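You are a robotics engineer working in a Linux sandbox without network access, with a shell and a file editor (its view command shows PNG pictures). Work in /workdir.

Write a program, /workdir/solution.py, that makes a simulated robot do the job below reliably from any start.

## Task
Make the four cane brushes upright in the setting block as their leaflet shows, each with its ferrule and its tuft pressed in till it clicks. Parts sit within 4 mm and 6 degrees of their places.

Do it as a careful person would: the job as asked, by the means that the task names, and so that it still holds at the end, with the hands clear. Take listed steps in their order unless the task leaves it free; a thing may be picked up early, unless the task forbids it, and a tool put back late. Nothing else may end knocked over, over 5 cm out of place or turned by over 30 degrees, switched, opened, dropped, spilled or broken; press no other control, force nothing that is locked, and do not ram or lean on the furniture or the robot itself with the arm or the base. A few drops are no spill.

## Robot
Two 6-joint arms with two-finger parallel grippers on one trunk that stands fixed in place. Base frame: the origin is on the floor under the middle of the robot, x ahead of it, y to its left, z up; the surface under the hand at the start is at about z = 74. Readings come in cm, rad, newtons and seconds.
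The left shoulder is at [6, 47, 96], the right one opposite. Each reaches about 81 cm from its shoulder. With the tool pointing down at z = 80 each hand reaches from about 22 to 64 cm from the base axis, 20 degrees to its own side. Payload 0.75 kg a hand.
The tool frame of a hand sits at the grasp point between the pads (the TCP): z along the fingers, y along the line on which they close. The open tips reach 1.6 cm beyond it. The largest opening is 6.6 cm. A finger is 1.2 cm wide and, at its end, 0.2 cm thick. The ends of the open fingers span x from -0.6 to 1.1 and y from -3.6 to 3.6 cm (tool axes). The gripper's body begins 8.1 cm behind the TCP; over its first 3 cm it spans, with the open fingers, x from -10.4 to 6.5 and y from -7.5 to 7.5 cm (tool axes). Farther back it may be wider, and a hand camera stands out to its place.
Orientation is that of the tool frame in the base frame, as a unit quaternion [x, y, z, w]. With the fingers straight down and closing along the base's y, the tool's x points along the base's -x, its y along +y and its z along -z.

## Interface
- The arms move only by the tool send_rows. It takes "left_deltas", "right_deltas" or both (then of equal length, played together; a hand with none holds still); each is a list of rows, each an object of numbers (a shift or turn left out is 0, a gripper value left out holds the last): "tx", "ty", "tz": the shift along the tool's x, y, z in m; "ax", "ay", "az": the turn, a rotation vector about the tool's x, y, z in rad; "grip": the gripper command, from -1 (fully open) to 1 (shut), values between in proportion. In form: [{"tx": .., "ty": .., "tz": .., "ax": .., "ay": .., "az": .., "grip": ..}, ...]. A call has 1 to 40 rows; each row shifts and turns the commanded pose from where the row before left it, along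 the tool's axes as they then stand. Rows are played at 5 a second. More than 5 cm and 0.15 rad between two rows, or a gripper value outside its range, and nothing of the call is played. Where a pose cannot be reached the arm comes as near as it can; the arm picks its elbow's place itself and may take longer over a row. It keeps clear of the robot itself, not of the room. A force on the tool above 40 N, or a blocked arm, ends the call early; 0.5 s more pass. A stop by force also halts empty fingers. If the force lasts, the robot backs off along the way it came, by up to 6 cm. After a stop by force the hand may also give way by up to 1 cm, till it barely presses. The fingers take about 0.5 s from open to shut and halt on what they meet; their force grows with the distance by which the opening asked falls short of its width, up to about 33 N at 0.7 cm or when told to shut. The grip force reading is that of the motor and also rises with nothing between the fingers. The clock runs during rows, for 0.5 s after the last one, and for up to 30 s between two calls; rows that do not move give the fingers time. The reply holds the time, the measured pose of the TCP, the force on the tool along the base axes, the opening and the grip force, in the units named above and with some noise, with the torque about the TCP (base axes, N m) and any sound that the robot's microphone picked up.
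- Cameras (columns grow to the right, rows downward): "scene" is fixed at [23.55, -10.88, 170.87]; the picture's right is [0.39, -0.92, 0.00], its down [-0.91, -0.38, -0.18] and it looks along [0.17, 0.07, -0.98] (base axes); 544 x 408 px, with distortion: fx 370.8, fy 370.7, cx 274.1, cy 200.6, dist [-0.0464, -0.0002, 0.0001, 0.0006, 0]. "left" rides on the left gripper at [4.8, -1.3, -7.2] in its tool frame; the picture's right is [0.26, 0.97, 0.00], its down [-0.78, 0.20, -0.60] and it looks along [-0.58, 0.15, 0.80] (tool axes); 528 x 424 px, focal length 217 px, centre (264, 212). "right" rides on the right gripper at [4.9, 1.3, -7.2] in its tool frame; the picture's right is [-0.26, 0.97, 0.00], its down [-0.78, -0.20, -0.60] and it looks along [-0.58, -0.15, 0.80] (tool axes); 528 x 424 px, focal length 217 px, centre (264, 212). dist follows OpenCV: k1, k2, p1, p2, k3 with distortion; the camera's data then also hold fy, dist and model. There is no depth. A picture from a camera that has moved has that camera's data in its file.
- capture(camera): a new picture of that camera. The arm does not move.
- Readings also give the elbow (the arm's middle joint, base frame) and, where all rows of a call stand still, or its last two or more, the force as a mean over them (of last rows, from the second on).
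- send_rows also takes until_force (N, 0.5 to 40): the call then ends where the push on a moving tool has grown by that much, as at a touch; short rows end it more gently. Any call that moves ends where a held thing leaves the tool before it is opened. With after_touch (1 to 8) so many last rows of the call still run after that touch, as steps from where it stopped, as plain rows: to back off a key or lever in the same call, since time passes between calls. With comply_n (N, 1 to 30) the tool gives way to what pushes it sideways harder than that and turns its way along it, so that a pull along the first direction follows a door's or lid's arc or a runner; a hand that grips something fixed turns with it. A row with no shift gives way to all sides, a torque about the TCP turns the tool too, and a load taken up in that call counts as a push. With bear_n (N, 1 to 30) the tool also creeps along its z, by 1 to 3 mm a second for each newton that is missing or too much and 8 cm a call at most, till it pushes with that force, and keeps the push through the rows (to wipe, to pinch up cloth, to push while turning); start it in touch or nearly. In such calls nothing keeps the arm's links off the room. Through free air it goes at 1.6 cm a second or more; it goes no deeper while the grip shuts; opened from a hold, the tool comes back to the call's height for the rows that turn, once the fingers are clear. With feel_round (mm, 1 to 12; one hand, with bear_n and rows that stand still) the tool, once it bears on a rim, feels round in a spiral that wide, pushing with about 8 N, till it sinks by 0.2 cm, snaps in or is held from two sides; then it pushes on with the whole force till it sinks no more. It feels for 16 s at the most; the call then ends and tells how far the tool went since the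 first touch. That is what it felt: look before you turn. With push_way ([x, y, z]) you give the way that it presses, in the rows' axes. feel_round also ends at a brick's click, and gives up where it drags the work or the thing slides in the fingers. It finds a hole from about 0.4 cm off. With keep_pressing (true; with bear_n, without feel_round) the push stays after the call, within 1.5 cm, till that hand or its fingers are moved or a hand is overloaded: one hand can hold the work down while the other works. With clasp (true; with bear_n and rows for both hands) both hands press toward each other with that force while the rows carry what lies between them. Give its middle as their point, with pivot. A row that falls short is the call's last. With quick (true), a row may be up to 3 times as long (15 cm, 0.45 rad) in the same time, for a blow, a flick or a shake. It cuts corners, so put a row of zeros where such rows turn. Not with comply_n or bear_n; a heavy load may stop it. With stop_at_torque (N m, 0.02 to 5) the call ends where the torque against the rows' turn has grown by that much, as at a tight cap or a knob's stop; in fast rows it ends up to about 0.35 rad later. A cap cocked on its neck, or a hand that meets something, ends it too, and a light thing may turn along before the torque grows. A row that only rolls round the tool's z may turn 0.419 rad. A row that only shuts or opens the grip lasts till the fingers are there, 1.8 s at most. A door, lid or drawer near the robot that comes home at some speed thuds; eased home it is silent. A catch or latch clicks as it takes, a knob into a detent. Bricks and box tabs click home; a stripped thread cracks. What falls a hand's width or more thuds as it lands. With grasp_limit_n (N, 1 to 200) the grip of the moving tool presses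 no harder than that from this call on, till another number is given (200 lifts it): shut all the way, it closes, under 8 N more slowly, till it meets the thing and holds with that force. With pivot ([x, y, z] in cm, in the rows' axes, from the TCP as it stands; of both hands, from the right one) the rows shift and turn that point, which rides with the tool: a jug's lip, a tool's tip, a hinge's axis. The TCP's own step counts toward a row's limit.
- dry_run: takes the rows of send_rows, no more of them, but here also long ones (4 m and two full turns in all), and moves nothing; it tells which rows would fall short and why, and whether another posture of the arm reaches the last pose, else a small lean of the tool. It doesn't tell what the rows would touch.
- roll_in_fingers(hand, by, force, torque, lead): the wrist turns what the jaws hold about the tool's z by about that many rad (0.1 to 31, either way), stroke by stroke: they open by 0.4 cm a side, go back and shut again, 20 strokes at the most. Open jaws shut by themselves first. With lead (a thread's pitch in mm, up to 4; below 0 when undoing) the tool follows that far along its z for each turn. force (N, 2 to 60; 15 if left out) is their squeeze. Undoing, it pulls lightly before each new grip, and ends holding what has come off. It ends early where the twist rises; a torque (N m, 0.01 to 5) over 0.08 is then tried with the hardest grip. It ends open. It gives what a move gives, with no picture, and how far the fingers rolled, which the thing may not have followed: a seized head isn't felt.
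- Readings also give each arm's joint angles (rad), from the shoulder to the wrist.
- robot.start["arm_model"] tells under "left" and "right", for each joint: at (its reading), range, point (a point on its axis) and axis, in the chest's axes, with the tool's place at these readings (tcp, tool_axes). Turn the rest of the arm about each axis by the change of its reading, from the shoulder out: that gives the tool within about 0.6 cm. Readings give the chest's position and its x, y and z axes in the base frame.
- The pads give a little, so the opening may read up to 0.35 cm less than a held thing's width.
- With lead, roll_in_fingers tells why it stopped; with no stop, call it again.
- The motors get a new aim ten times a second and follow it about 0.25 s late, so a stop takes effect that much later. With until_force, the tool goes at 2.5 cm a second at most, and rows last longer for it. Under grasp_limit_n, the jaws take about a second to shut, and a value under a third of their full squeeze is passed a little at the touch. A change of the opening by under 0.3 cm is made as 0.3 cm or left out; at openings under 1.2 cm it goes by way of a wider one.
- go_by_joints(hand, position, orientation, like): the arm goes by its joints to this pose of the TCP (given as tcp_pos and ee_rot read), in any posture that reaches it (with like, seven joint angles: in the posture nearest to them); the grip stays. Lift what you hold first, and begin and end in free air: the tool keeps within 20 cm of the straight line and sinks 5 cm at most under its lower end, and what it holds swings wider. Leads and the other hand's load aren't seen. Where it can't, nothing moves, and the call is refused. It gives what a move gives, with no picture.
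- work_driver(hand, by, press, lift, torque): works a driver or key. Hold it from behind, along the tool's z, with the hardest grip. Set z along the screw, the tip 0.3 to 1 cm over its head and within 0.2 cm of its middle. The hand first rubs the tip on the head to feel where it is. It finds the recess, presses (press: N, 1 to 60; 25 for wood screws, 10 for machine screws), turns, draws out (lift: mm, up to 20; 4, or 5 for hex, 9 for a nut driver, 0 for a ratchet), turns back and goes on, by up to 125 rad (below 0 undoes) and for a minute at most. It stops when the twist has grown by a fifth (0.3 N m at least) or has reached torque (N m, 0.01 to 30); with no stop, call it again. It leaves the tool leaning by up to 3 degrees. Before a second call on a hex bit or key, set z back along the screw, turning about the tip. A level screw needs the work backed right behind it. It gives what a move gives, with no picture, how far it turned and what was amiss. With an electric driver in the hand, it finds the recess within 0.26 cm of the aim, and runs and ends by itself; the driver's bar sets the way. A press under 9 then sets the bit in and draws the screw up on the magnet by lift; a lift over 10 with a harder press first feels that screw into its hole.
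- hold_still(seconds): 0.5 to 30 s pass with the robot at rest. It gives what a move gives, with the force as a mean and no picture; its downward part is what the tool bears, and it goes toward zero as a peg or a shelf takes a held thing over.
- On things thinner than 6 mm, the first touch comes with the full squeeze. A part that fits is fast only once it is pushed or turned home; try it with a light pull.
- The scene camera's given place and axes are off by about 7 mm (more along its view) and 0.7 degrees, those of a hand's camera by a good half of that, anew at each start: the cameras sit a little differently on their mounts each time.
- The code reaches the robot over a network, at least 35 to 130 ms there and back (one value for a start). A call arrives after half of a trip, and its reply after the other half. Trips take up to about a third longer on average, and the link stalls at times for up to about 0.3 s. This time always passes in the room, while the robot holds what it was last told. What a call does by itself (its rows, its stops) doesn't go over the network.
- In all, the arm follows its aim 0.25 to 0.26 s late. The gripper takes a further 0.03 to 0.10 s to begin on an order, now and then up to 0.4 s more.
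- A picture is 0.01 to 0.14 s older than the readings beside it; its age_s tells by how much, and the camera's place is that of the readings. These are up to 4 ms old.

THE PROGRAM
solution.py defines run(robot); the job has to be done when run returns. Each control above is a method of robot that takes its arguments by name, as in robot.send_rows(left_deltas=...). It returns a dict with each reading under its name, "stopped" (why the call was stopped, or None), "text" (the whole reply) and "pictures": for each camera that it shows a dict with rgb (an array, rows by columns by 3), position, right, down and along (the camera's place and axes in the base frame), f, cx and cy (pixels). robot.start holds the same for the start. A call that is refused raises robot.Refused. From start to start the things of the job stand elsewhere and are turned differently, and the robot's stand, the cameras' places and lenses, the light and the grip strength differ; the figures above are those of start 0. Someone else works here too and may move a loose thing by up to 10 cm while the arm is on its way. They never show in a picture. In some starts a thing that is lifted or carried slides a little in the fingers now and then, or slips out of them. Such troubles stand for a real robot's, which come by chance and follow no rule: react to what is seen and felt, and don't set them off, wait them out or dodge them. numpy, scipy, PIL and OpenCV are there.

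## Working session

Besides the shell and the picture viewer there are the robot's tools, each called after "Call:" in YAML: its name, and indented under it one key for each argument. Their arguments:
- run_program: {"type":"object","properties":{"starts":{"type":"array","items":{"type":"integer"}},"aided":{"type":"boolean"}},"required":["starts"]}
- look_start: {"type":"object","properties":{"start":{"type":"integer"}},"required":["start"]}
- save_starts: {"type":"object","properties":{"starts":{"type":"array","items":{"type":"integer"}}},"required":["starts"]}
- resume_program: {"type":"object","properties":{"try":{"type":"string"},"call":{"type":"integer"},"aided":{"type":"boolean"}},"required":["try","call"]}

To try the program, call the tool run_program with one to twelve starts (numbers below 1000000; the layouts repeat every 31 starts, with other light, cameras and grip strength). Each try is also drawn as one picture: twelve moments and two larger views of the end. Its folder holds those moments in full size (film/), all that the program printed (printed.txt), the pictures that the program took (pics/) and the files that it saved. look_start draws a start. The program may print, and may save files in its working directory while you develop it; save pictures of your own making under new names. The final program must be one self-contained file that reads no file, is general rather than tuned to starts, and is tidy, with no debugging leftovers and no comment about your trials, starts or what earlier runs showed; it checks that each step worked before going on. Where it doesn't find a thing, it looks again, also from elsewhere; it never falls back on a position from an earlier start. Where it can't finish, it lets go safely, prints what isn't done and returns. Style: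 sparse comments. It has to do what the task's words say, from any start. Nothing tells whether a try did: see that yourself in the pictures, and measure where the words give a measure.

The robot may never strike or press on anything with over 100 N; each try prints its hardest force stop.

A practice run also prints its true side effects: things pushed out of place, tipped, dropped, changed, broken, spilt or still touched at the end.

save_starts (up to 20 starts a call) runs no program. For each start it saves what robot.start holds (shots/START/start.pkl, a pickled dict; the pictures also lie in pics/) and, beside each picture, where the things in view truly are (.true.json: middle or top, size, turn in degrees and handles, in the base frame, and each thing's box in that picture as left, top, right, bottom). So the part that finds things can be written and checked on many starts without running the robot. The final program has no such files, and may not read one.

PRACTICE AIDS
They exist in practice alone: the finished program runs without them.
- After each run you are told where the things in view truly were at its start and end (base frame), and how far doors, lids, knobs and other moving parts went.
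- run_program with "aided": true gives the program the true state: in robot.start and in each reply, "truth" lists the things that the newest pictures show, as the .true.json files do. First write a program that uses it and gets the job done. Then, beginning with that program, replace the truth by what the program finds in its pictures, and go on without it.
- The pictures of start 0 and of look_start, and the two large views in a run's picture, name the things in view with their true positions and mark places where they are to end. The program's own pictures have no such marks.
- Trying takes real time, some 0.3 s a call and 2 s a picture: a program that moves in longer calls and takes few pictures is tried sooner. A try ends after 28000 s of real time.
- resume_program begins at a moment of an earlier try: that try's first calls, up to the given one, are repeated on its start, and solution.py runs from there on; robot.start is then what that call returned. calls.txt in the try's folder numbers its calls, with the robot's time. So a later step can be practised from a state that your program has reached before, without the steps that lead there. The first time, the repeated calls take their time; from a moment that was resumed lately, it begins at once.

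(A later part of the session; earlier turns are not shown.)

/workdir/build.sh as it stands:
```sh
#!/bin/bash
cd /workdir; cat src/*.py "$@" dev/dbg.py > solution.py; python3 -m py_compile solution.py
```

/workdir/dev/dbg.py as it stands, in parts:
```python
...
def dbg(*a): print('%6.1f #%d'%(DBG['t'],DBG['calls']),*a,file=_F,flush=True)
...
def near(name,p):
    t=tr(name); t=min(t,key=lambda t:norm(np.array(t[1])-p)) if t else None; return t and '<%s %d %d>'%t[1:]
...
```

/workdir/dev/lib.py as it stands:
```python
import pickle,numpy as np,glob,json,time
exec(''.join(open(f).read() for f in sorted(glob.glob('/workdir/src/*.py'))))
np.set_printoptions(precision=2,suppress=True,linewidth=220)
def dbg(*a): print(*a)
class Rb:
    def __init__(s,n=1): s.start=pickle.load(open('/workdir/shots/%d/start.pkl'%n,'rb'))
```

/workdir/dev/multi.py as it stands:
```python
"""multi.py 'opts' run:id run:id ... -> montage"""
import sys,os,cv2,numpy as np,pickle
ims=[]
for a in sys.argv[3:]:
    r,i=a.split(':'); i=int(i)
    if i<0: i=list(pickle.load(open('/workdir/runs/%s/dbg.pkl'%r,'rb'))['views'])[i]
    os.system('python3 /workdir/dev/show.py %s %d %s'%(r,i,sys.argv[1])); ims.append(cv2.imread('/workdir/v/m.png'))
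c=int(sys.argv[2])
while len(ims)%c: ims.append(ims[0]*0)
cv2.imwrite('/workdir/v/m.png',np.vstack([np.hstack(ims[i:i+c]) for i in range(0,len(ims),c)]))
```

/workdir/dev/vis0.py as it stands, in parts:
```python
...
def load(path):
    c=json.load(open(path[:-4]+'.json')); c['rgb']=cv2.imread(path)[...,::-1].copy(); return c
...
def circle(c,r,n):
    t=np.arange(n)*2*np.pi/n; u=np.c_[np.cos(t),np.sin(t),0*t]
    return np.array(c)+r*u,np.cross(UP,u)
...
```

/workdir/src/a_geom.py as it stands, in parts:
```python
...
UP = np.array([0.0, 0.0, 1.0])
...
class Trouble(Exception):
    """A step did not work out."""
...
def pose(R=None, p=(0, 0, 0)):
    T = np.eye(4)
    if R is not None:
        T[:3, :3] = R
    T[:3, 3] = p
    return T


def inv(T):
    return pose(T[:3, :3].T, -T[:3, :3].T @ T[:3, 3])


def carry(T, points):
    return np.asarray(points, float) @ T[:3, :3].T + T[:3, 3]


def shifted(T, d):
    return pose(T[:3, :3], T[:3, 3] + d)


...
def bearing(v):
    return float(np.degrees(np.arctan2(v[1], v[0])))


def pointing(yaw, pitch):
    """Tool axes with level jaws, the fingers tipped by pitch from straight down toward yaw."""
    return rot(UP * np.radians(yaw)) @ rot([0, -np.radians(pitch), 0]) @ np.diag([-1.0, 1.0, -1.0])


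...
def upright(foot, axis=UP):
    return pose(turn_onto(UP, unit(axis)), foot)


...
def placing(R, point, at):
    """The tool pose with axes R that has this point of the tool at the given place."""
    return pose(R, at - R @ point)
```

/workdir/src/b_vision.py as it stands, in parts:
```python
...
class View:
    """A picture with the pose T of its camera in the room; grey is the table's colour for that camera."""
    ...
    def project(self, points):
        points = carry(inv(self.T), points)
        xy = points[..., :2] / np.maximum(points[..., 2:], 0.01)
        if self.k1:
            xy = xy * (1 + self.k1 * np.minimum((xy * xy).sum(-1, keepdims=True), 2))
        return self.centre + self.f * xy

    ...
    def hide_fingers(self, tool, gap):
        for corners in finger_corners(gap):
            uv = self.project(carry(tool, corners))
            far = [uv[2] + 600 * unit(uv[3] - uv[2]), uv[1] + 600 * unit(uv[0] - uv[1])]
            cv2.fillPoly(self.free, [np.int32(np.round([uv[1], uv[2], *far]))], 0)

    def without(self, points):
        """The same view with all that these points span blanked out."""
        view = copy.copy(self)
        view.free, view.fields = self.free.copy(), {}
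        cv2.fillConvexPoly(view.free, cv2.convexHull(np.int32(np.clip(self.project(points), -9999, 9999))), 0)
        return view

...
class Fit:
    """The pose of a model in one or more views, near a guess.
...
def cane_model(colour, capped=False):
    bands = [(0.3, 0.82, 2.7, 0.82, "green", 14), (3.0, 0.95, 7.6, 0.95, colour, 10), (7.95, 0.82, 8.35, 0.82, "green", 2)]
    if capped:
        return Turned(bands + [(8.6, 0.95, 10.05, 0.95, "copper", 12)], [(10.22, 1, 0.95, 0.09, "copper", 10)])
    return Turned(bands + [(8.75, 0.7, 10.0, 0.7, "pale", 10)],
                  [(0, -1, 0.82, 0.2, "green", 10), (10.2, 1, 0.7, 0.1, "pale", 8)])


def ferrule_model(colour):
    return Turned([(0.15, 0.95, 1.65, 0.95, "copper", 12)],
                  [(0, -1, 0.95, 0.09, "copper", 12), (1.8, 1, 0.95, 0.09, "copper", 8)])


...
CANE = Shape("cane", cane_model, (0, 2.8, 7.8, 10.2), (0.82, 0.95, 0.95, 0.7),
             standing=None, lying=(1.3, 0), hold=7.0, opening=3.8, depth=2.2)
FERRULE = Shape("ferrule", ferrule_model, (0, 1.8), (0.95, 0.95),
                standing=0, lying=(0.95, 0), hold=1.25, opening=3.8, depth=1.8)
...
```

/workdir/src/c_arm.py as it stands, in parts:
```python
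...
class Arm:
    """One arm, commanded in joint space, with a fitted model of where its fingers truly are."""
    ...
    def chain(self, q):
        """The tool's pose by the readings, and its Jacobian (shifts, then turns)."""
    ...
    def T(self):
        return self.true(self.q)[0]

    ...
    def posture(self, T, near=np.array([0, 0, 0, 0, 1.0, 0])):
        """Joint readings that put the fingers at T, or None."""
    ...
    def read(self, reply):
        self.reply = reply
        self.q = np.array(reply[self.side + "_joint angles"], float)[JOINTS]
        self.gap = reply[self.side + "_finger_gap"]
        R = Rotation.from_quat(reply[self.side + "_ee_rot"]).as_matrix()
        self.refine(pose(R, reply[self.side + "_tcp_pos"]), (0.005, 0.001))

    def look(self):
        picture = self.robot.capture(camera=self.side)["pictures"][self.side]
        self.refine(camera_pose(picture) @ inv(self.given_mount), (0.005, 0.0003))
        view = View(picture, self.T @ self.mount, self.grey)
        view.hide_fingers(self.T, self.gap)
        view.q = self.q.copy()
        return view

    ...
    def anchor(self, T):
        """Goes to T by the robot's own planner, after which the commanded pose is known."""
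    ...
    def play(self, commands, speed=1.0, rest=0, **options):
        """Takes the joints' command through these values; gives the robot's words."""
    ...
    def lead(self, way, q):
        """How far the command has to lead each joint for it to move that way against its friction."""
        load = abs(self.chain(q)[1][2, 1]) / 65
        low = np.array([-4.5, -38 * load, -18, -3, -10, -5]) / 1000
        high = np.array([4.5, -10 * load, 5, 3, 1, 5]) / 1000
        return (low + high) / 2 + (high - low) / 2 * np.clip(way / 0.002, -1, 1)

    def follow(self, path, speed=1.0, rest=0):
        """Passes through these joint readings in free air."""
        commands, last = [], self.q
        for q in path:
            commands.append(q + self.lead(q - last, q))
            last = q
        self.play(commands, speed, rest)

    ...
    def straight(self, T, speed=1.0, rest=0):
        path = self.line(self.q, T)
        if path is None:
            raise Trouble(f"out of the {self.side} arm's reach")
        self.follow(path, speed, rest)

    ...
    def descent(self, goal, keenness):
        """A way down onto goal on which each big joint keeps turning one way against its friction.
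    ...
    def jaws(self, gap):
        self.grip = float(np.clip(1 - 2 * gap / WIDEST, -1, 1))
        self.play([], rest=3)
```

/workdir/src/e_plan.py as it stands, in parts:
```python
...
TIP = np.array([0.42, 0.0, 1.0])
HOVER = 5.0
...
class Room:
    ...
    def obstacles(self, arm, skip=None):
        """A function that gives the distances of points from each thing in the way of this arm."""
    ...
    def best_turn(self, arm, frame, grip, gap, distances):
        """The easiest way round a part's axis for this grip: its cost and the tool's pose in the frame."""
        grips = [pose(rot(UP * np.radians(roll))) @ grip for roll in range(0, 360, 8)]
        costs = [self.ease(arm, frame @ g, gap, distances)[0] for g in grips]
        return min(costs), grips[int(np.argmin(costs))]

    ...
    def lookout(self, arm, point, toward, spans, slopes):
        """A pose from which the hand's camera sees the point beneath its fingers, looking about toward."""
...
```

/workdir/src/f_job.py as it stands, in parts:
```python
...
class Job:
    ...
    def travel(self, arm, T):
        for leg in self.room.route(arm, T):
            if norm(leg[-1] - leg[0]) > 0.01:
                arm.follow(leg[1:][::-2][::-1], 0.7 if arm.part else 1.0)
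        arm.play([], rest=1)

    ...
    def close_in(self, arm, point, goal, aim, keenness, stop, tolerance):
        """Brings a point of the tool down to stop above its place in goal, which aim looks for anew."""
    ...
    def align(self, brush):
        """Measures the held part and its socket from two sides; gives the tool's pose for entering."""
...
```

```bash
cd /workdir && for s in 1 4; do echo == $s; grep -v "  block" runs/019_start$s/dbg.txt | sed -n '/===== ferrule/,$p' | grep -v '^ *File\|^    \|\^\^' | cut -c1-200 | tail -42; done
```

```text
== 1
 186.3 #132   part ferrule sup 0.77 n 33 [0.8 1. ] [ 0.2  0.3  0.   0.7  0.7 -0.9] [44.34 -4.99 73.87]/[ 0.2 -0.1 89.8] <[43.7, -6.0, 74.9] -92 0>
 190.0 #136   part ferrule sup 0.61 n 54 [0.64 1.  ] [ 0.3  0.4 -0.   0.4  0.6 -0.1] [44.22 -5.02 73.99]/[ 0.2 -0.1 89.7] <[43.7, -6.0, 74.9] -92 0>
 190.0 #136   cone 2.2 miss [ 0.3  -0.02 -0.2 ] rot [ 0.3 -0.3 -0.3] [  0. -11. -11.  -1.  -7.   1.] [ 0.05 -0.03  1.  ]
 191.5 #137   cone 1.2 miss [ 0.21 -0.11  0.21] rot [ 0.5 -0.5 -0.6] [  5.  -7. -12.   1.  -5.  -2.] 
 192.9 #139   part ferrule sup 0.56 n 74 [0.62 1.  ] [ 0.3  0.  -0.   0.3  0.6  0.1] [44.2  -5.03 74.01]/[ 0.  -0.2 89.8] <[43.7, -6.0, 74.9] -92 0>
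 192.9 #139   cone 0.5 miss [ 0.01 -0.21 -0.25] rot [ 0.3 -0.1 -0.6] [  8.  -8. -16.   4.  -8.  -4.] 
 194.2 #140   cone 0 miss [-0.07  0.01  0.04] rot [ 0.3 -0.2 -0.4] [  7.  -6. -18.   5.  -8.  -4.] 
 195.5 #141 gap 1.74 1.3356241155123147
 197.7 #143   held ferrule sup 0.45 n 12 [0.64 0.71] [-0.2  0.1  0.3  0.3 -0.3  0. ] [44.01 -5.16 78.01]/[ 1.  -0.4 89. ] <[43.6, -6.1, 79.0] -91 0>
 197.7 #143   held ferrule sup 0.69 n 18 [0.53 0.71] [-0.2  0.4  0.3 -0.1 -0.5  0. ] [44.02 -5.16 78.11]/[ 3.7  0.3 86.2] <[43.6, -6.1, 79.0] -91 0>
 197.7 #143 place 1.6154040364422595 15.50777273581553 [ 0.84  1.03  0.83 -0.97  0.61  1.3 ]
 216.0 #152   socket ['0.36', '0.68', '0.58'] [ 0.24 -0.11  0.37] [61.18  1.96 85.22] [61.19  1.8  75.02]/[-0.   0.9 89.1] <[60.7, 1.0, 79.7] -140 0>
 216.0 #152   held ferrule sup 0.34 n 19 [0.69 0.71 0.39 0.57] [ 0.2 -1.  -0.3 -0.2 -1.4  0.1] [62.25  1.83 89.83]/[-1.4 -0.3 88.6] <[61.7, 0.9, 90.7] -92 3>
 216.0 #152   held ferrule sup 0.50 n 25 [0.57 0.71 0.54 0.43] [ 0.2 -1.  -0.2 -0.1 -0.1 -0.1] [62.3   1.91 89.91]/[-8.  -2.  81.8] <[61.7, 0.9, 90.7] -92 3>
 221.4 #157   socket ['0.39', '0.70', '0.55'] [ 0.06 -0.07  0.51] [60.99  1.96 85.32] [60.99  1.83 75.12]/[ 0.   0.7 89.3] <[60.7, 1.0, 79.7] -140 0>
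 221.4 #157   held ferrule sup 0.33 n 19 [0.59 0.71 0.34 0.64] [ 0.2  0.4 -0.3  0.2  0.  -0.6] [61.43  1.73 88.05]/[ 0.9  0.2 89.1] <[61.1, 0.8, 88.9] -92 5>
 221.4 #157   held ferrule sup 0.36 n 21 [0.6  0.71 0.31 0.71] [ 0.4  0.4 -0.4  0.1  0.  -0.2] [61.38  1.71 88.03]/[ 3.3  1.3 86.5] <[61.1, 0.8, 88.9] -92 5>
 221.4 #157   cone 2.2 miss [ 0.1  -0.    0.23] rot [-0.2  0.9 -0. ] [  7. -28.   9. -18. -11.  17.] [ 0.15 -0.1   1.  ]
 223.8 #158   cone 1.2 miss [-0.05  0.03 -0.02] rot [-0.2  0.9  0.1] [  6. -28.   8. -19. -10.  17.] 
 225.0 #161   socket ['0.36', '0.65', '0.51'] [-0.09 -0.16  0.68] [60.84  1.92 85.49] [60.77  1.87 75.3 ]/[ 0.4  0.3 89.5] <[60.7, 1.0, 79.7] -140 0>
 225.0 #161   held ferrule sup 0.33 n 20 [0.56 0.71 0.31 0.64] [ 0.2  0.2 -0.2  0.7  0.1 -1.7] [60.84  1.77 86.09]/[ 0.5 -0.  89.5] <[60.7, 0.9, 86.8] -92 5>
 225.0 #161   held ferrule sup 0.35 n 20 [0.6  0.64 0.29 0.71] [ 0.4  0.3 -0.5  0.3  0.3 -0.7] [60.8   1.76 86.08]/[ 2.3  1.  87.5] <[60.7, 0.9, 86.8] -92 5>
 225.0 #161   cone 0.5 miss [-0.08 -0.1  -0.21] rot [0.  0.5 0. ] [  7. -24.  -2. -18.  -4.  13.] 
 227.3 #162   cone 0 miss [0.01 0.07 0.55] rot [ 0.4 -0.3 -0.3] [  4. -13.   0.  -6.  -9.   3.] 
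 228.2 #163   sink [0.01 0.08 0.56] lag 0.03 [-1.7, -1.9, 1.5]
 229.2 #164   sink [0.01 0.13 0.36] lag 0.14 [3.2, 1.9, 3.2]
 230.2 #165   sink [-0.07  0.06 -0.4 ] lag -0.31 [-9.9, -11.9, 2.3]
 231.2 #166   sink [ 0.    0.16 -0.43] lag -0.02 [-2.2, -3.7, 4.0]
 232.1 #167   sink [ 0.12  0.17 -0.43] lag 0.28 [0.7, 0.1, 3.8]
 233.1 #168   sink [ 0.21  0.2  -0.43] lag 0.60 [-4.4, -5.1, 6.5]
 234.1 #169   sink [ 0.26  0.26 -0.45] lag 0.89 [-6.7, -9.4, 7.2]
 234.1 #171 <[61.0, 1.3, 85.7] -92 3> <[60.8, 1.0, 79.7] -140 1>
 235.7 #172   press 4 [ 0.41  0.21 -0.48] [-8.6, -10.6, 11.5] [-0.1 -0.5 -0.2]
 237.0 #173   press 8 [ 0.36  0.32 -0.49] [10.4, 10.7, 16.6] [ 0.3 -0.5 -0.1]
 238.4 #174   press 12 [ 0.32  0.09 -0.56] [11.8, 13.3, 19.3] [-0.1 -0.4 -0.4]
 239.8 #175   press 16 [ 0.28  0.03 -0.6 ] [-0.5, -1.2, 23.6] [-0.3 -0.4 -0.3]
 241.2 #176   press 20 [ 0.22 -0.12 -0.62] [-15.7, -19.7, 29.8] [-0.5  0.2 -0.9]
 242.5 #177   press 24 [-0.41 -0.29 -3.22] [-3.8, -5.4, 26.9] [-1.5  2.4 -1.3]
 244.3 #178 TEXT send_rows ['stops so far: 1, the hardest at 41 N', 'stopped in row 6 (right hand): the force on the tool passed its limit at 41 N (the readings are from after the stop); the commanded
 244.3 #178 , in run
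<run_path>.Trouble: the right arm stopped in row 6 (right hand): the force on the tool passed its limit at 41 N (the readings are from after the stop); the commanded pose is now the measured one

== 4
 162.9 #115 ===== ferrule red
 167.3 #117 plans [(7.5, 40), (3.5, 45), (2.9, 50), (3.0, 55), (inf, 60), (inf, 65), (inf, 70), (inf, 75), (inf, 80), (inf, 85), (inf, 90)]
 167.3 #117 pick 50 -0.8318057298395524 [ 1.04  0.74  1.83  1.59 -0.71 -0.77]
 175.0 #121   part ferrule sup 0.68 n 26 [0.6 1. ] [ 0.1  0.2 -0.   0.5  0.4 -1.3] [ 41.01 -12.03  73.8 ]/[ 0.1 -0.1 89.9] <[42.4, -11.8, 74.9] -110 0>
 178.8 #125   part ferrule sup 0.57 n 50 [0.64 1.  ] [-0.  -0.4 -0.   0.7  0.4 -0.6] [ 41.07 -12.03  73.9 ]/[-0.2  0.  89.8] <[42.4, -11.8, 74.9] -110 0>
 178.8 #125   cone 2.2 miss [-0.24 -0.35 -0.36] rot [-0.6  0.9  0.1] [ -2.  -3. -11. -10.  -3.  13.] [ 0.05 -0.03  1.  ]
 180.1 #126   cone 1.2 miss [ 0.05 -0.01 -0.09] rot [-0.6  0.9  0. ] [ -1.  -7.  -8. -13.  -3.  15.] 
 181.2 #128   part ferrule sup 0.55 n 72 [0.62 1.  ] [ 0.  -0.6 -0.   0.6  0.3 -0.6] [ 41.04 -12.04  73.92]/[-0.3 -0.  89.7] <[42.4, -11.8, 74.9] -110 0>
 181.2 #128   cone 0.5 miss [ 0.08 -0.04  0.06] rot [-0.6  1.   0. ] [  0.  -5.  -9. -14.  -5.  16.] 
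 182.7 #129   cone 0 miss [ 0.11 -0.11  0.04] rot [-0.7  1.   0. ] [  3.  -4. -11. -12.  -6.  17.] 
 184.0 #130 gap 1.74 1.3431226427053913
 186.6 #132   held ferrule sup 0.47 n 16 [0.76 0.79] [ 0.4  0.1 -0.5 -0.7 -2.   1.5] [ 41.16 -12.63  78.09]/[ 0.1  0.5 89.5] <[42.2, -12.3, 79.2] -110 1>
 186.6 #132   held ferrule sup 0.51 n 17 [0.75 0.79] [ 0.2 -0.5 -0.4 -0.3 -1.9  0.3] [ 41.15 -12.62  78.17]/[-4.6  0.7 85.3] <[42.2, -12.3, 79.2] -110 1>
 186.6 #132 place 1.6049739431341954 23.796933104600974 [ 0.8   1.    0.8  -0.53  0.59  0.7 ]
 204.7 #141   socket ['0.61', '0.73', '0.67'] [0.12 0.02 0.18] [59.4   0.47 85.02] [59.39  0.49 74.82]/[ 0.1 -0.2 89.8] <[60.7, 1.1, 79.7] -167 0>
 204.7 #141   held ferrule sup 0.56 n 25 [0.66 0.5  0.9  0.43] [ 0.4 -1.1 -0.4 -0.1 -0.1 -1.1] [59.73 -0.26 90.08]/[-1.7 -1.  88.1] <[61.0, 0.3, 90.8] -85 1>
 204.7 #141   held ferrule sup 0.57 n 25 [0.63 0.5  0.91 0.43] [ 0.5 -0.4 -0.6 -0.  -0.1 -0.5] [59.75 -0.27 90.09]/[-3.  -0.9 86.9] <[61.0, 0.3, 90.8] -85 1>
 209.8 #146   socket ['0.64', '0.72', '0.67'] [-0.13  0.01  0.15] [59.2   0.43 85.  ] [59.14  0.35 74.8 ]/[ 0.3  0.4 89.5] <[60.7, 1.1, 79.7] -167 0>
 209.8 #146   held ferrule sup 0.53 n 25 [0.54 0.57 0.87 0.5 ] [ 0.4  0.2 -0.5  0.2 -0.3 -1.9] [59.35  0.14 87.31]/[ 2.5  1.1 87.3] <[60.8, 0.8, 88.0] -85 3>
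 209.8 #146   held ferrule sup 0.54 n 26 [0.55 0.57 0.89 0.5 ] [ 0.4  0.2 -0.5  0.1 -0.3 -0.7] [59.33  0.13 87.31]/[ 3.4  1.8 86.2] <[60.8, 0.8, 88.0] -85 3>
 209.8 #146   cone 2.2 miss [-0.19 -0.06 -0.22] rot [-1.1  2.5 -0. ] [  6. -11. -14.  -5.   1.   0.] [ 0.15 -0.1   1.  ]
 212.0 #147   cone 1.2 miss [ 0.04 -0.16 -0.26] rot [-1.2  2.4 -0.1] [  7. -11. -11.  -6.  -2.   3.] 
 213.2 #150   socket ['0.50', '0.64', '0.59'] [-0.19 -0.07  0.06] [59.11  0.4  85.03] [59.05  0.33 74.83]/[ 0.3  0.4 89.5] <[60.7, 1.1, 79.7] -167 0>
 213.2 #150   held ferrule sup 0.44 n 23 [0.41 0.64 0.91 0.36] [-0.1  0.1  0.1  1.  -0.7 -2. ] [59.2   0.34 85.95]/[ 2.4  0.3 87.6] <[60.8, 1.1, 86.7] -85 3>
 213.2 #150   held ferrule sup 0.43 n 22 [0.37 0.64 0.92 0.36] [-0.2  0.   0.2  0.4 -0.6 -0.8] [59.2   0.34 85.95]/[ 2.4  0.1 87.6] <[60.8, 1.1, 86.7] -85 3>
 213.2 #150   cone 0.5 miss [ 0.01 -0.02  0.09] rot [-0.3  2.4 -0. ] [  8.  -6. -10. -10.  -3.   6.] 
 215.1 #151   cone 0 miss [ 0.06 -0.08 -0.23] rot [-0.4  2.4 -0. ] [  9.  -8. -12.  -8.   2.   5.] 
 216.1 #152   sink [ 0.12 -0.08 -0.16] lag 0.03 [6.5, 6.3, 3.9]
 217.0 #153   sink [ 0.12 -0.06 -0.16] lag 0.33 [-11.6, -13.5, 4.4]
 218.1 #154   sink [ 0.23 -0.03 -0.18] lag 0.60 [-11.3, -14.0, 4.6]
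 219.0 #155   sink [ 0.32  0.09 -0.18] lag 0.89 [6.0, 5.1, 6.2]
 219.0 #157 <[60.9, 1.2, 85.7] -85 2> <[60.8, 1.1, 79.7] -167 2>
 219.0 #157 Traceback (most recent call last):
<run_path>.Trouble: it does not go in
```

```bash
cd /workdir && python3 dev/multi.py '-s 2.2 -k 130,130,400,370' 3 019_start1:160 019_start1:161 019_start1:171 019_start4:149 019_start4:150 019_start4:157; grep TEXT runs/019_start1/dbg.txt | cut -c1-400
```

```text
 244.3 #178 TEXT send_rows ['stops so far: 1, the hardest at 41 N', 'stopped in row 6 (right hand): the force on the tool passed its limit at 41 N (the readings are from after the stop); the commanded pose is now the measured one']
```

View /workdir/v/m.png

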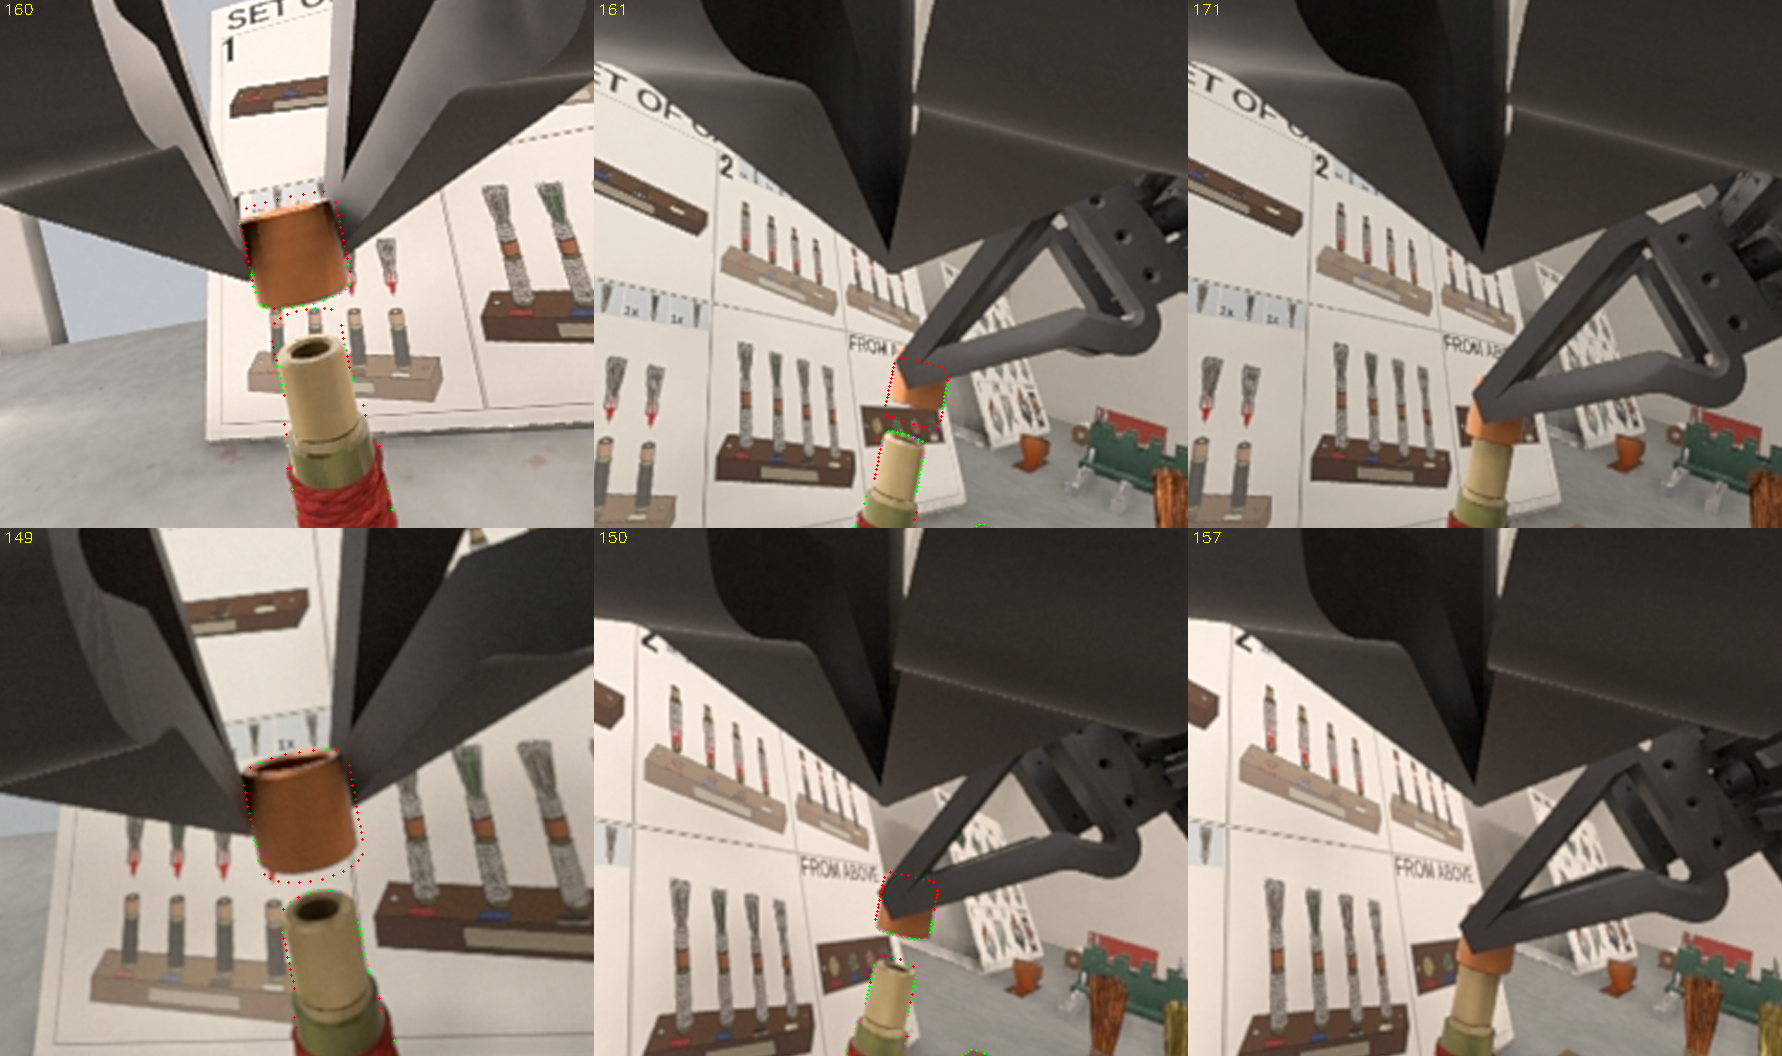

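```bash
cd /workdir && ls runs/019_start1/film | tail -5; python3 - <<'E'
import cv2,numpy as np
im=cv2.imread('/workdir/runs/019_start1/film.png'); print(im.shape)
E
python3 dev/multi.py '-s 4 -k 200,220,330,370 -n' 4 019_start1:170 019_start1:171 019_start4:156 019_start4:157; grep -n "B \[\|done\|sink" runs/019_start4/dbg.txt | cut -c1-200 | head -20
```

```text
07_133s.png
08_158s.png
09_178s.png
10_219s.png
11_244s.png
(1000, 1280, 3)
2:   2.9 #3 B [59.16 -8.64 76.8 ] -0.8318057298395524
70: 142.0 #96   sink [ 0.14 -0.03 -0.36] lag 0.15 [1.6, 1.1, 4.2]
71: 143.0 #97   sink [ 0.15  0.01 -0.62] lag 0.19 [2.1, 1.2, 4.2]
72: 143.9 #98   sink [ 0.14 -0.02 -0.9 ] lag 0.20 [1.4, 0.2, 3.8]
73: 145.1 #99   sink [ 0.12 -0.06 -1.22] lag 0.17 [-1.2, -1.7, 4.3]
74: 146.0 #100   sink [ 0.13 -0.04 -1.56] lag 0.12 [2.8, 2.0, 4.0]
75: 147.0 #101   sink [ 0.06 -0.09 -1.95] lag 0.04 [-4.4, -7.1, 4.8]
76: 147.9 #102   sink [ 0.08 -0.09 -2.16] lag 0.12 [2.0, 1.3, 2.8]
77: 148.9 #103   sink [ 0.12 -0.05 -2.21] lag 0.35 [-0.6, -1.9, 5.8]
78: 149.8 #104   sink [ 0.17 -0.04 -2.22] lag 0.64 [-5.5, -7.5, 8.8]
79: 150.8 #105   sink [ 0.28  0.01 -2.23] lag 0.92 [-5.7, -8.0, 7.7]
81: 156.2 #112 done red cane [59.64  0.47 74.65]/[-2.5 -1.  87.3] <[60.7, 1.1, 79.7] -167 0> <[60.7, 1.1, 79.7] -167 0>
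112: 216.1 #152   sink [ 0.12 -0.08 -0.16] lag 0.03 [6.5, 6.3, 3.9]
113: 217.0 #153   sink [ 0.12 -0.06 -0.16] lag 0.33 [-11.6, -13.5, 4.4]
114: 218.1 #154   sink [ 0.23 -0.03 -0.18] lag 0.60 [-11.3, -14.0, 4.6]
115: 219.0 #155   sink [ 0.32  0.09 -0.18] lag 0.89 [6.0, 5.1, 6.2]
```

View /workdir/v/m.png

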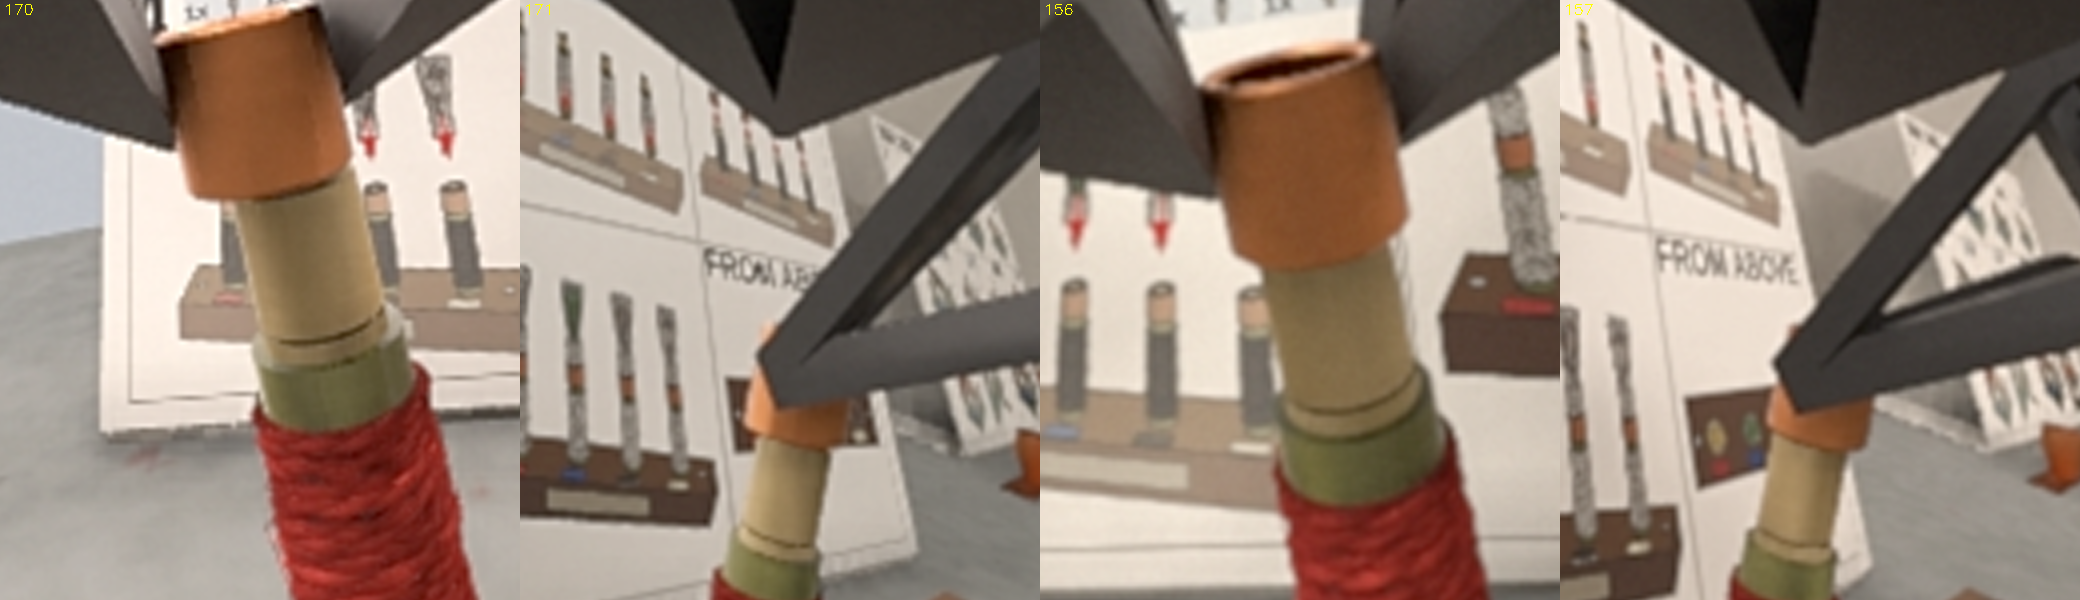

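```bash
cd /workdir && sed -n '148,153p' runs/019_start4/calls.txt | cut -c1-150; cat > dev/x1.py <<'E'
REPLAY=('019_start4',151)
def feel(arm,force,wide,**k):
    down=(arm.T[:3,:3].T@-UP).tolist()
    r=arm.robot.send_rows(right_deltas=[{"grip":arm.grip}]*5,bear_n=force,feel_round=wide,push_way=down,**k)
    arm.read(r); return r
def insert(self, brush):
    right, left, room = self.right, self.left, self.room
    part = right.part
    if part.shape is CANE: return _insert(self,brush)
    shape, mouth = part.shape, brush.mouth(part.shape)
    cost, grip = room.best_turn(right, upright(mouth - UP * shape.depth), inv(right.held), 2.8, room.obstacles(right))
    goal = upright(mouth) @ grip
    self.travel(right, shifted(goal, right.descent(goal, 1)[0] * HOVER))
    left.jaws(0)
    self.travel(left, room.lookout(left, mouth + UP, bearing(goal[:3, 2]) - 90, (15, 18, 22, 26), (8, 16, 24, 32)))
    self.close_in(right, right.held[:3, 3], goal, lambda: self.align(brush), 1, 0.3, 0.1)
    foot, mouth = right.held[:3, 3], brush.found
    for F in (12,20):
        r=feel(right,F,4)
        dbg('felt',carry(right.T,foot)-mouth,r['right_ft_force'],(right.command-right.q)*1000)
        right.look(), left.look(); dbg(near(shape.name, mouth), near('cane', mouth))
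    right.command=right.q.copy()
    right.play([],rest=3); dbg('rest',carry(right.T,foot)-mouth,right.reply['right_ft_force'])
    raise Trouble('end')
_insert=Job.insert; Job.insert=insert
E
./build.sh dev/aided.py dev/x1.py
```

```text
148 213.2 s send_rows
149 213.2 s capture
150 213.3 s capture
151 215.1 s send_rows
152 216.1 s send_rows
153 217.0 s send_rows
```

Call:
resume_program:
  try: "019_start4"
  call: 151
  aided: true

```text
start 4: the program ran to its end; ended at 274 s after 7 calls; force stops 0; side effects: ferrule is still touched; picture: runs/020_start4/film.png
truly, at the start (base frame, cm): red-bound cane middle [53.6, 15.1, 75.5], turned 176.0 degrees; copper ferrule middle [43.3, -4.4, 74.9], turned -77.0 degrees; blue-bound cane middle [44.4, 15.8, 75.5], turned 176.0 degrees; copper ferrule middle [51.9, -11.6, 74.9], turned -111.0 degrees; black-bound cane middle [58.2, 14.7, 75.5], turned 176.0 degrees; copper ferrule middle [48.4, -7.5, 74.9], turned -87.0 degrees; white-bound cane middle [49.0, 15.4, 75.5], turned 176.0 degrees; copper ferrule middle [42.4, -11.8, 74.9], turned -110.0 degrees; flax tuft middle [51.4, -26.5, 79.0], turned -107.0 degrees; iris leaf tuft middle [41.4, -23.5, 79.0], turned -107.0 degrees; pine needle tuft middle [56.4, -28.0, 79.0], turned -107.0 degrees; coconut fibre tuft middle [46.4, -25.0, 79.0], turned -107.0 degrees; tuft holder middle [48.9, -25.7, 75.1], turned -107.0 degrees; black thumb nut middle [45.2, -46.1, 74.8], turned -90.0 degrees; black thumb nut middle [50.8, -46.1, 74.8], turned -90.0 degrees; cane rest middle [51.1, 15.3, 74.6], turned -95.0 degrees
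truly, at the end (base frame, cm): red-bound cane middle [60.7, 1.1, 79.7], turned -167.0 degrees; copper ferrule middle [43.3, -4.4, 74.9], turned -77.0 degrees; blue-bound cane middle [44.2, 15.8, 75.6], turned 177.0 degrees; black-bound cane middle [58.0, 14.8, 75.6], turned 177.0 degrees; copper ferrule middle [48.4, -7.5, 74.9], turned -87.0 degrees; white-bound cane middle [48.8, 15.5, 75.6], turned 177.0 degrees; copper ferrule middle [60.6, 1.5, 85.7], turned -83.0 degrees; flax tuft middle [51.4, -26.5, 79.0], turned -107.0 degrees; iris leaf tuft middle [41.4, -23.5, 79.0], turned -107.0 degrees; pine needle tuft middle [56.4, -28.0, 79.0], turned -107.0 degrees; coconut fibre tuft middle [46.4, -25.0, 79.0], turned -107.0 degrees; cane brush leaflet middle [77.7, -3.8, 87.3], turned -86.0 degrees; cane rest middle [50.9, 15.3, 74.6], turned -94.0 degrees; tuft holder middle [48.9, -25.7, 75.1], turned -107.0 degrees
CRASH Trouble('end')
```

```bash
cd /workdir && d=$(ls -d runs/0* | tail -1); echo $d; sed -n '/#151/,$p' $d/dbg.txt | cut -c1-600 | head -14
```

```text
runs/020_start4
 215.1 #151   cone 0 miss [ 0.06 -0.08 -0.23] rot [-0.4  2.4 -0. ] [  9.  -8. -12.  -8.   2.   5.] 
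 256.1 #152 TEXT send_rows ['the right tool went since the first touch: [-0.11, 0.14, -0.04]']
 256.1 #152 felt [ 0.16  0.42 -0.22] [-0.9, 0.1, 11.0] [  4.29   3.78 -69.02  41.84  84.22 -38.92]
 256.1 #154 <[60.8, 1.6, 85.7] -83 2> <[60.8, 1.2, 79.7] -166 2>
 273.0 #155 TEXT send_rows ['the right tool went since the first touch: [-0.17, -0.04, -0.02]']
 273.0 #155 felt [ 0.    0.42 -0.23] [-4.1, -7.0, 9.3] [  0.84  12.42 -88.73  61.92  93.64 -60.82]
 273.0 #157 <[60.6, 1.5, 85.7] -83 2> <[60.7, 1.1, 79.7] -167 2>
 274.3 #158 rest [ 0.    0.4  -0.23] [-3.1, -6.1, 9.7]
 274.3 #158 Traceback (most recent call last):
  File "solution.py", line 1266, in run
    try: _run(tap)
         ~~~~^^^^^
  File "solution.py", line 1168, in run
    for shape,i in SEQ: do(J,shape,J.brushes[i])
```

```bash
cd /workdir && cat >> dev/lib.py <<'E'
_D={}
def log(run):
    if run not in _D: _D[run]=pickle.load(open('/workdir/runs/%s/dbg.pkl'%run,'rb'))
    return _D[run]
def logged(run,i):
    v=log(run)['views'][i]; V=View(dict(v['pic'],rgb=cv2.imread('/workdir/runs/%s/v%04d.png'%(run,i))[...,::-1]),v['T'].copy(),v['grey']); V.id=i; V.info=v
    V.tool=v['T']@inv(v['mount']); V.hide_fingers(V.tool,v['gap']); return V
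def fmt(T): return '%s/%s'%(T[:3,3],np.degrees(np.arcsin(T[:2,2])).round(1))
def draw(V,items,s=3,c=None,w=70,h=90):
    im=np.clip(255*(V.image[...,::-1]/255)**.8,0,255).astype(np.uint8); im=cv2.resize(im,None,fx=s,fy=s,interpolation=cv2.INTER_CUBIC)
    for uv,ws in items:
        for u,k in zip(uv,ws):
            if np.abs(u).max()<2000: cv2.circle(im,tuple(((u+.5)*s-.5).round().astype(int)),1,(0,255,0) if k>.4 else (0,0,255),-1)
    if c is not None:
        u=(V.project(c)*s).astype(int); im=np.pad(im,((h*s,h*s),(w*s,w*s),(0,0)))[u[1]:u[1]+2*h*s,u[0]:u[0]+2*w*s]
    im=im[::-1,::-1].copy(); cv2.putText(im,str(V.id),(3,14),0,0.5,(0,255,255),1); return im
def montage(ims,c):
    while len(ims)%c: ims.append(ims[0]*0)
    cv2.imwrite('/workdir/v/m.png',np.vstack([np.hstack(ims[i:i+c]) for i in range(0,len(ims),c)]))
E
cat > /tmp/a.py <<'E'
exec(open('dev/lib.py').read())
ims=[]
for run,ids,hole in (('019_start4',(140,145,149,156),(59.29,.36)),('019_start1',(151,156,160,170),(61.,1.9))):
    F={f['id']:f for f in log(run)['fits'] if f['k'][0]=='Turned' and f['k'][1]<50}
    for i in ids:
        V=logged(run,i); g=upright([*hole,74.6]); held=F.get(i,None)
        if held is not None: H=inv(V.tool)@held['T']
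        f=Fit([V],ferrule_model(''),V.tool@H,[.02,.05,.02,.6,.2,.6],about=V.tool@pose(None,TIP),search=4)
        B=V.without(carry(f.T,FERRULE.skin))
        s=Fit([B],cane_model('red'),g,[.02,.02,1e-4,.8,.5,.3],about=pose(None,[*hole,84.8]),search=4)
        print(i,'held %.2f'%f.support,fmt(f.T),(inv(V.tool)@f.T)[:3,3],'socket %.2f'%s.support,fmt(s.T@pose(None,UP*10.2)),[(t['centre'],t['tilt']) for t in V.info['truth'] if t['centre'][2]>79.5 and 'leaf' not in t['name']])
        ims.append(draw(V,[(f.traces[0],f.weight),(s.traces[0],s.weight)],3,np.array([*hole,85.]),60,110))
montage(ims,4)
E
python3 /tmp/a.py; grep "B \[" runs/019_start1/dbg.txt; grep -c "block right" runs/019_start4/dbg.txt; grep "block right" runs/019_start4/dbg.txt | tail -7
```

```text
140 held 0.50 [60.13 -0.18 89.84]/[1.2 0.5] [ 1.37 -0.09  2.07] socket 0.63 [59.45  0.49 85.08]/[-0.1  0.1] [([60.7, 1.1, 79.7], 0), ([61.0, 0.3, 90.8], 1)]
145 held 0.55 [60.14  0.34 86.81]/[8.1 3.8] [ 1.37 -0.15  2.34] socket 0.62 [59.15  0.42 85.03]/[0.7 0.6] [([60.7, 1.1, 79.7], 0), ([60.8, 0.8, 88.0], 3)]
149 held 0.51 [60.06  0.58 85.56]/[8.4 3. ] [ 1.39 -0.13  2.3 ] socket 0.44 [58.93  0.37 84.93]/[-0.3  0.5] [([60.7, 1.1, 79.7], 0), ([60.8, 1.1, 86.7], 3)]
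156 held 0.53 [60.25  0.73 84.47]/[6.6 2.8] [ 1.4  -0.14  2.33] socket 0.50 [59.3   0.55 84.8 ]/[0.2 1.1] [([60.8, 1.1, 79.7], 2), ([60.9, 1.2, 85.7], 2)]
151 held 0.64 [62.77  1.93 89.75]/[-2.8  0.2] [ 1.18 -0.13  2.31] socket 0.32 [61.8   2.01 84.81]/[-0.   0.3] [([60.7, 1.0, 79.7], 0), ([61.7, 0.9, 90.7], 3)]
156 held 0.63 [61.69  1.77 87.85]/[8.4 2.8] [ 1.33 -0.07  2.03] socket 0.67 [60.85  1.92 84.94]/[ 0.4 -0.3] [([60.7, 1.0, 79.7], 0), ([61.1, 0.8, 88.9], 5)]
160 held 0.64 [61.46  1.9  85.77]/[7.4 2. ] [ 1.26 -0.07  2.18] socket 0.45 [60.77  1.87 84.86]/[ 0.5 -0.3] [([60.7, 1.0, 79.7], 0), ([60.7, 0.9, 86.8], 5)]
170 held 0.59 [61.57  2.28 84.74]/[6.4 1.8] [ 1.33 -0.06  2.01] socket 0.65 [60.94  1.98 84.8 ]/[0.6 0.3] [([60.8, 1.0, 79.7], 1), ([61.0, 1.3, 85.7], 3)]
   3.0 #3 B [61.09 -7.05 76.8 ] 0.727884593758132
4
  11.0 #8   block right sup 0.76 n 226 [-0.5   0.73  0.76] [ 1.26  0.49 -0.27]
  14.8 #11   block right sup 0.32 n 86 [1.81 1.13 0.59] [-1.14 -0.34 -0.7 ]
  20.3 #14   block right sup 0.60 n 179 [-0.69  0.16 -0.45] [ 0.32 -0.55 -0.31]
  28.4 #17   block right sup 0.76 n 106 [-0.22  0.08 -0.14] [ 0.09 -0.13 -0.04]
```

View /workdir/v/m.png

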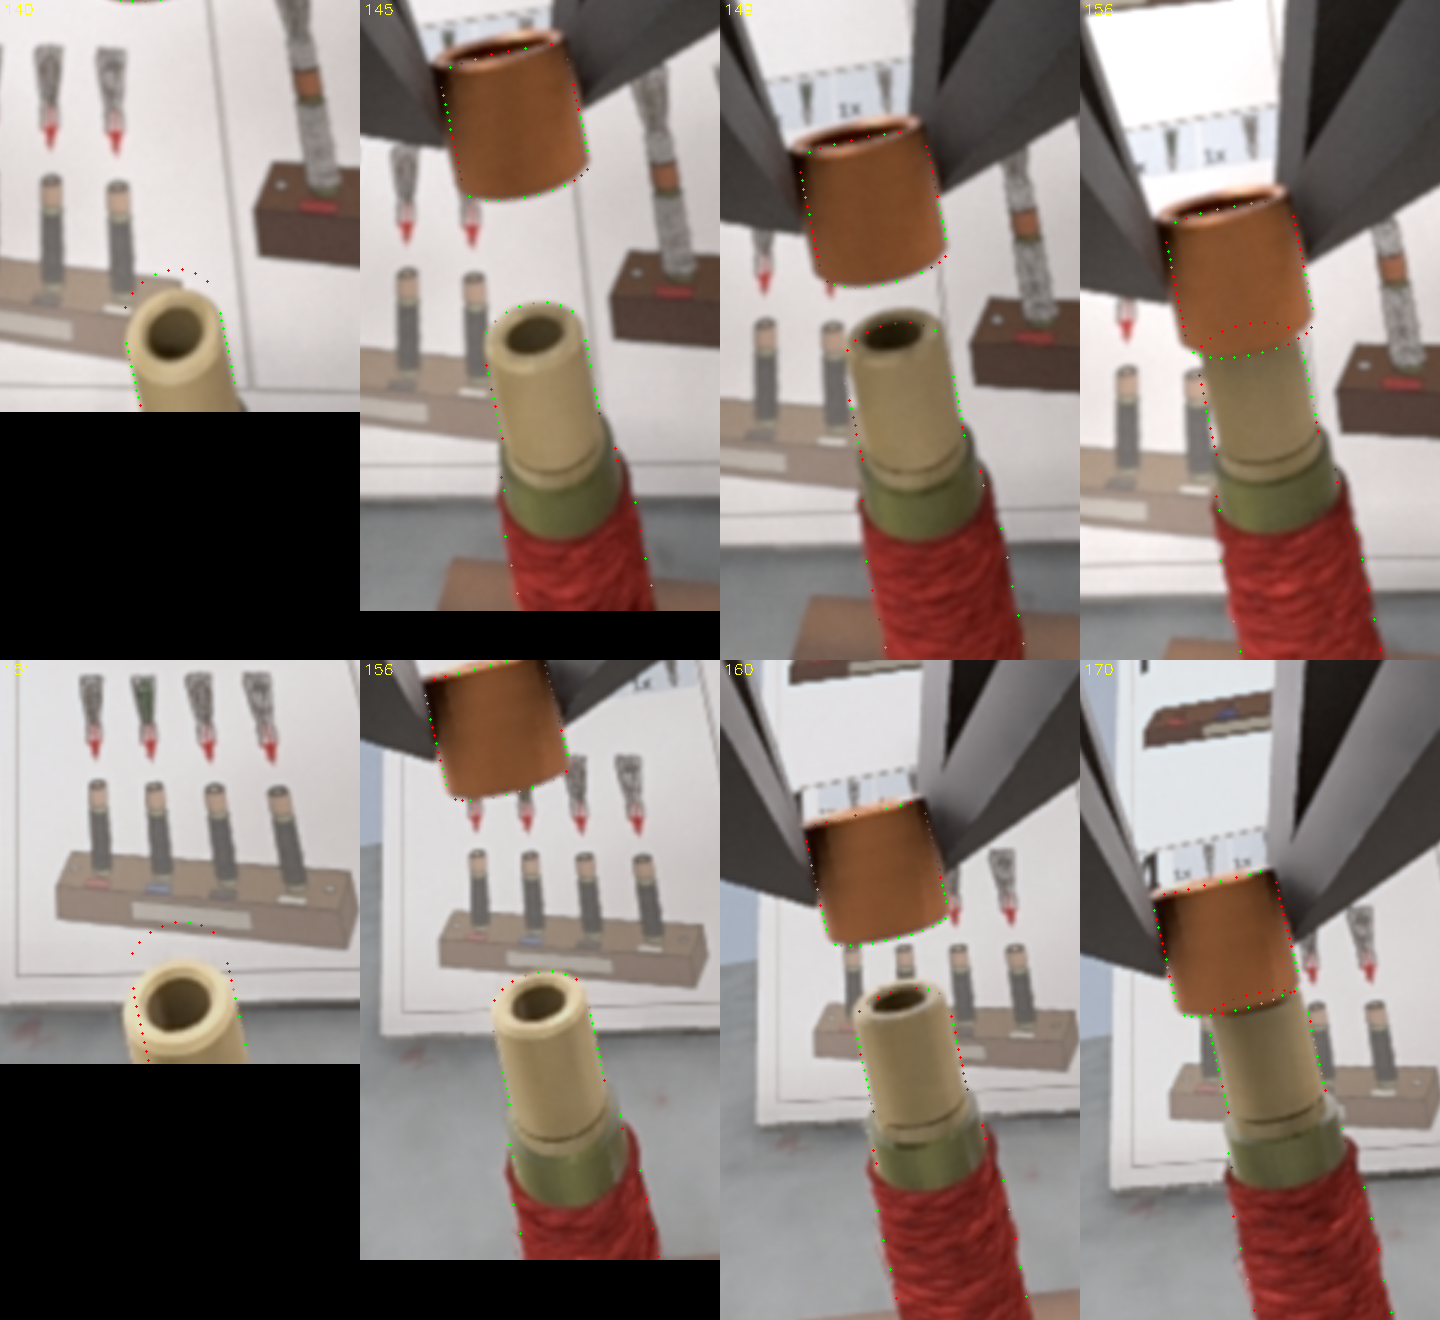

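```bash
cd /workdir && cat > dev/x2.py <<'E'
def run(robot):
    R=Arm(robot,'right'); R.anchor(pose(pointing(20,0),[35,-35,100]))
    R.follow([R.posture(placing(pointing(15,55),TIP,np.array([60,-5,93.])))],rest=1)
    R.straight(shifted(R.T,-4*UP),0.3,rest=1)
    wig=np.array([0,0.005,0,0,0,0])
    def go(c): R.play([c-wig,c+wig,c],1,rest=0)
    for j,st,n in ((0,1,9),(2,2,12),(4,1.5,9),(3,1.5,8)):
        q0=R.q.copy(); c0=q0+R.lead(np.zeros(6),q0); go(c0); dbg('centre',(R.q-q0)*1000)
        for sgn in (1,-1):
            out=[]; q0=R.q.copy(); c0=q0+R.lead(np.zeros(6),q0)
            for k in range(1,n+1):
                c=c0.copy(); c[j]+=sgn*(k+2)*st/1000; go(c); out.append((R.q-q0)[j]*1000)
            dbg('joint',j,sgn*st,np.array(out).round(1),'others',((R.q-q0)*1000).round(1))
    q0=R.q.copy(); c0=q0+R.lead(np.zeros(6),q0); go(c0)
    for sgn in (1,-1):
        q0=R.q.copy(); c0=q0+R.lead(np.zeros(6),q0); out=[]
        for k in range(1,14):
            c=c0.copy(); c[1]+=sgn*(6+k*2)/1000; R.play([c],1); out.append((R.q-q0)[1]*1000)
        dbg('shoulder',sgn,np.array(out).round(1),'others',((R.q-q0)*1000).round(1))
    dbg(R.q,R.chain(R.q)[1][:3])
E
./build.sh dev/x2.py
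```

```text
(no output)
```

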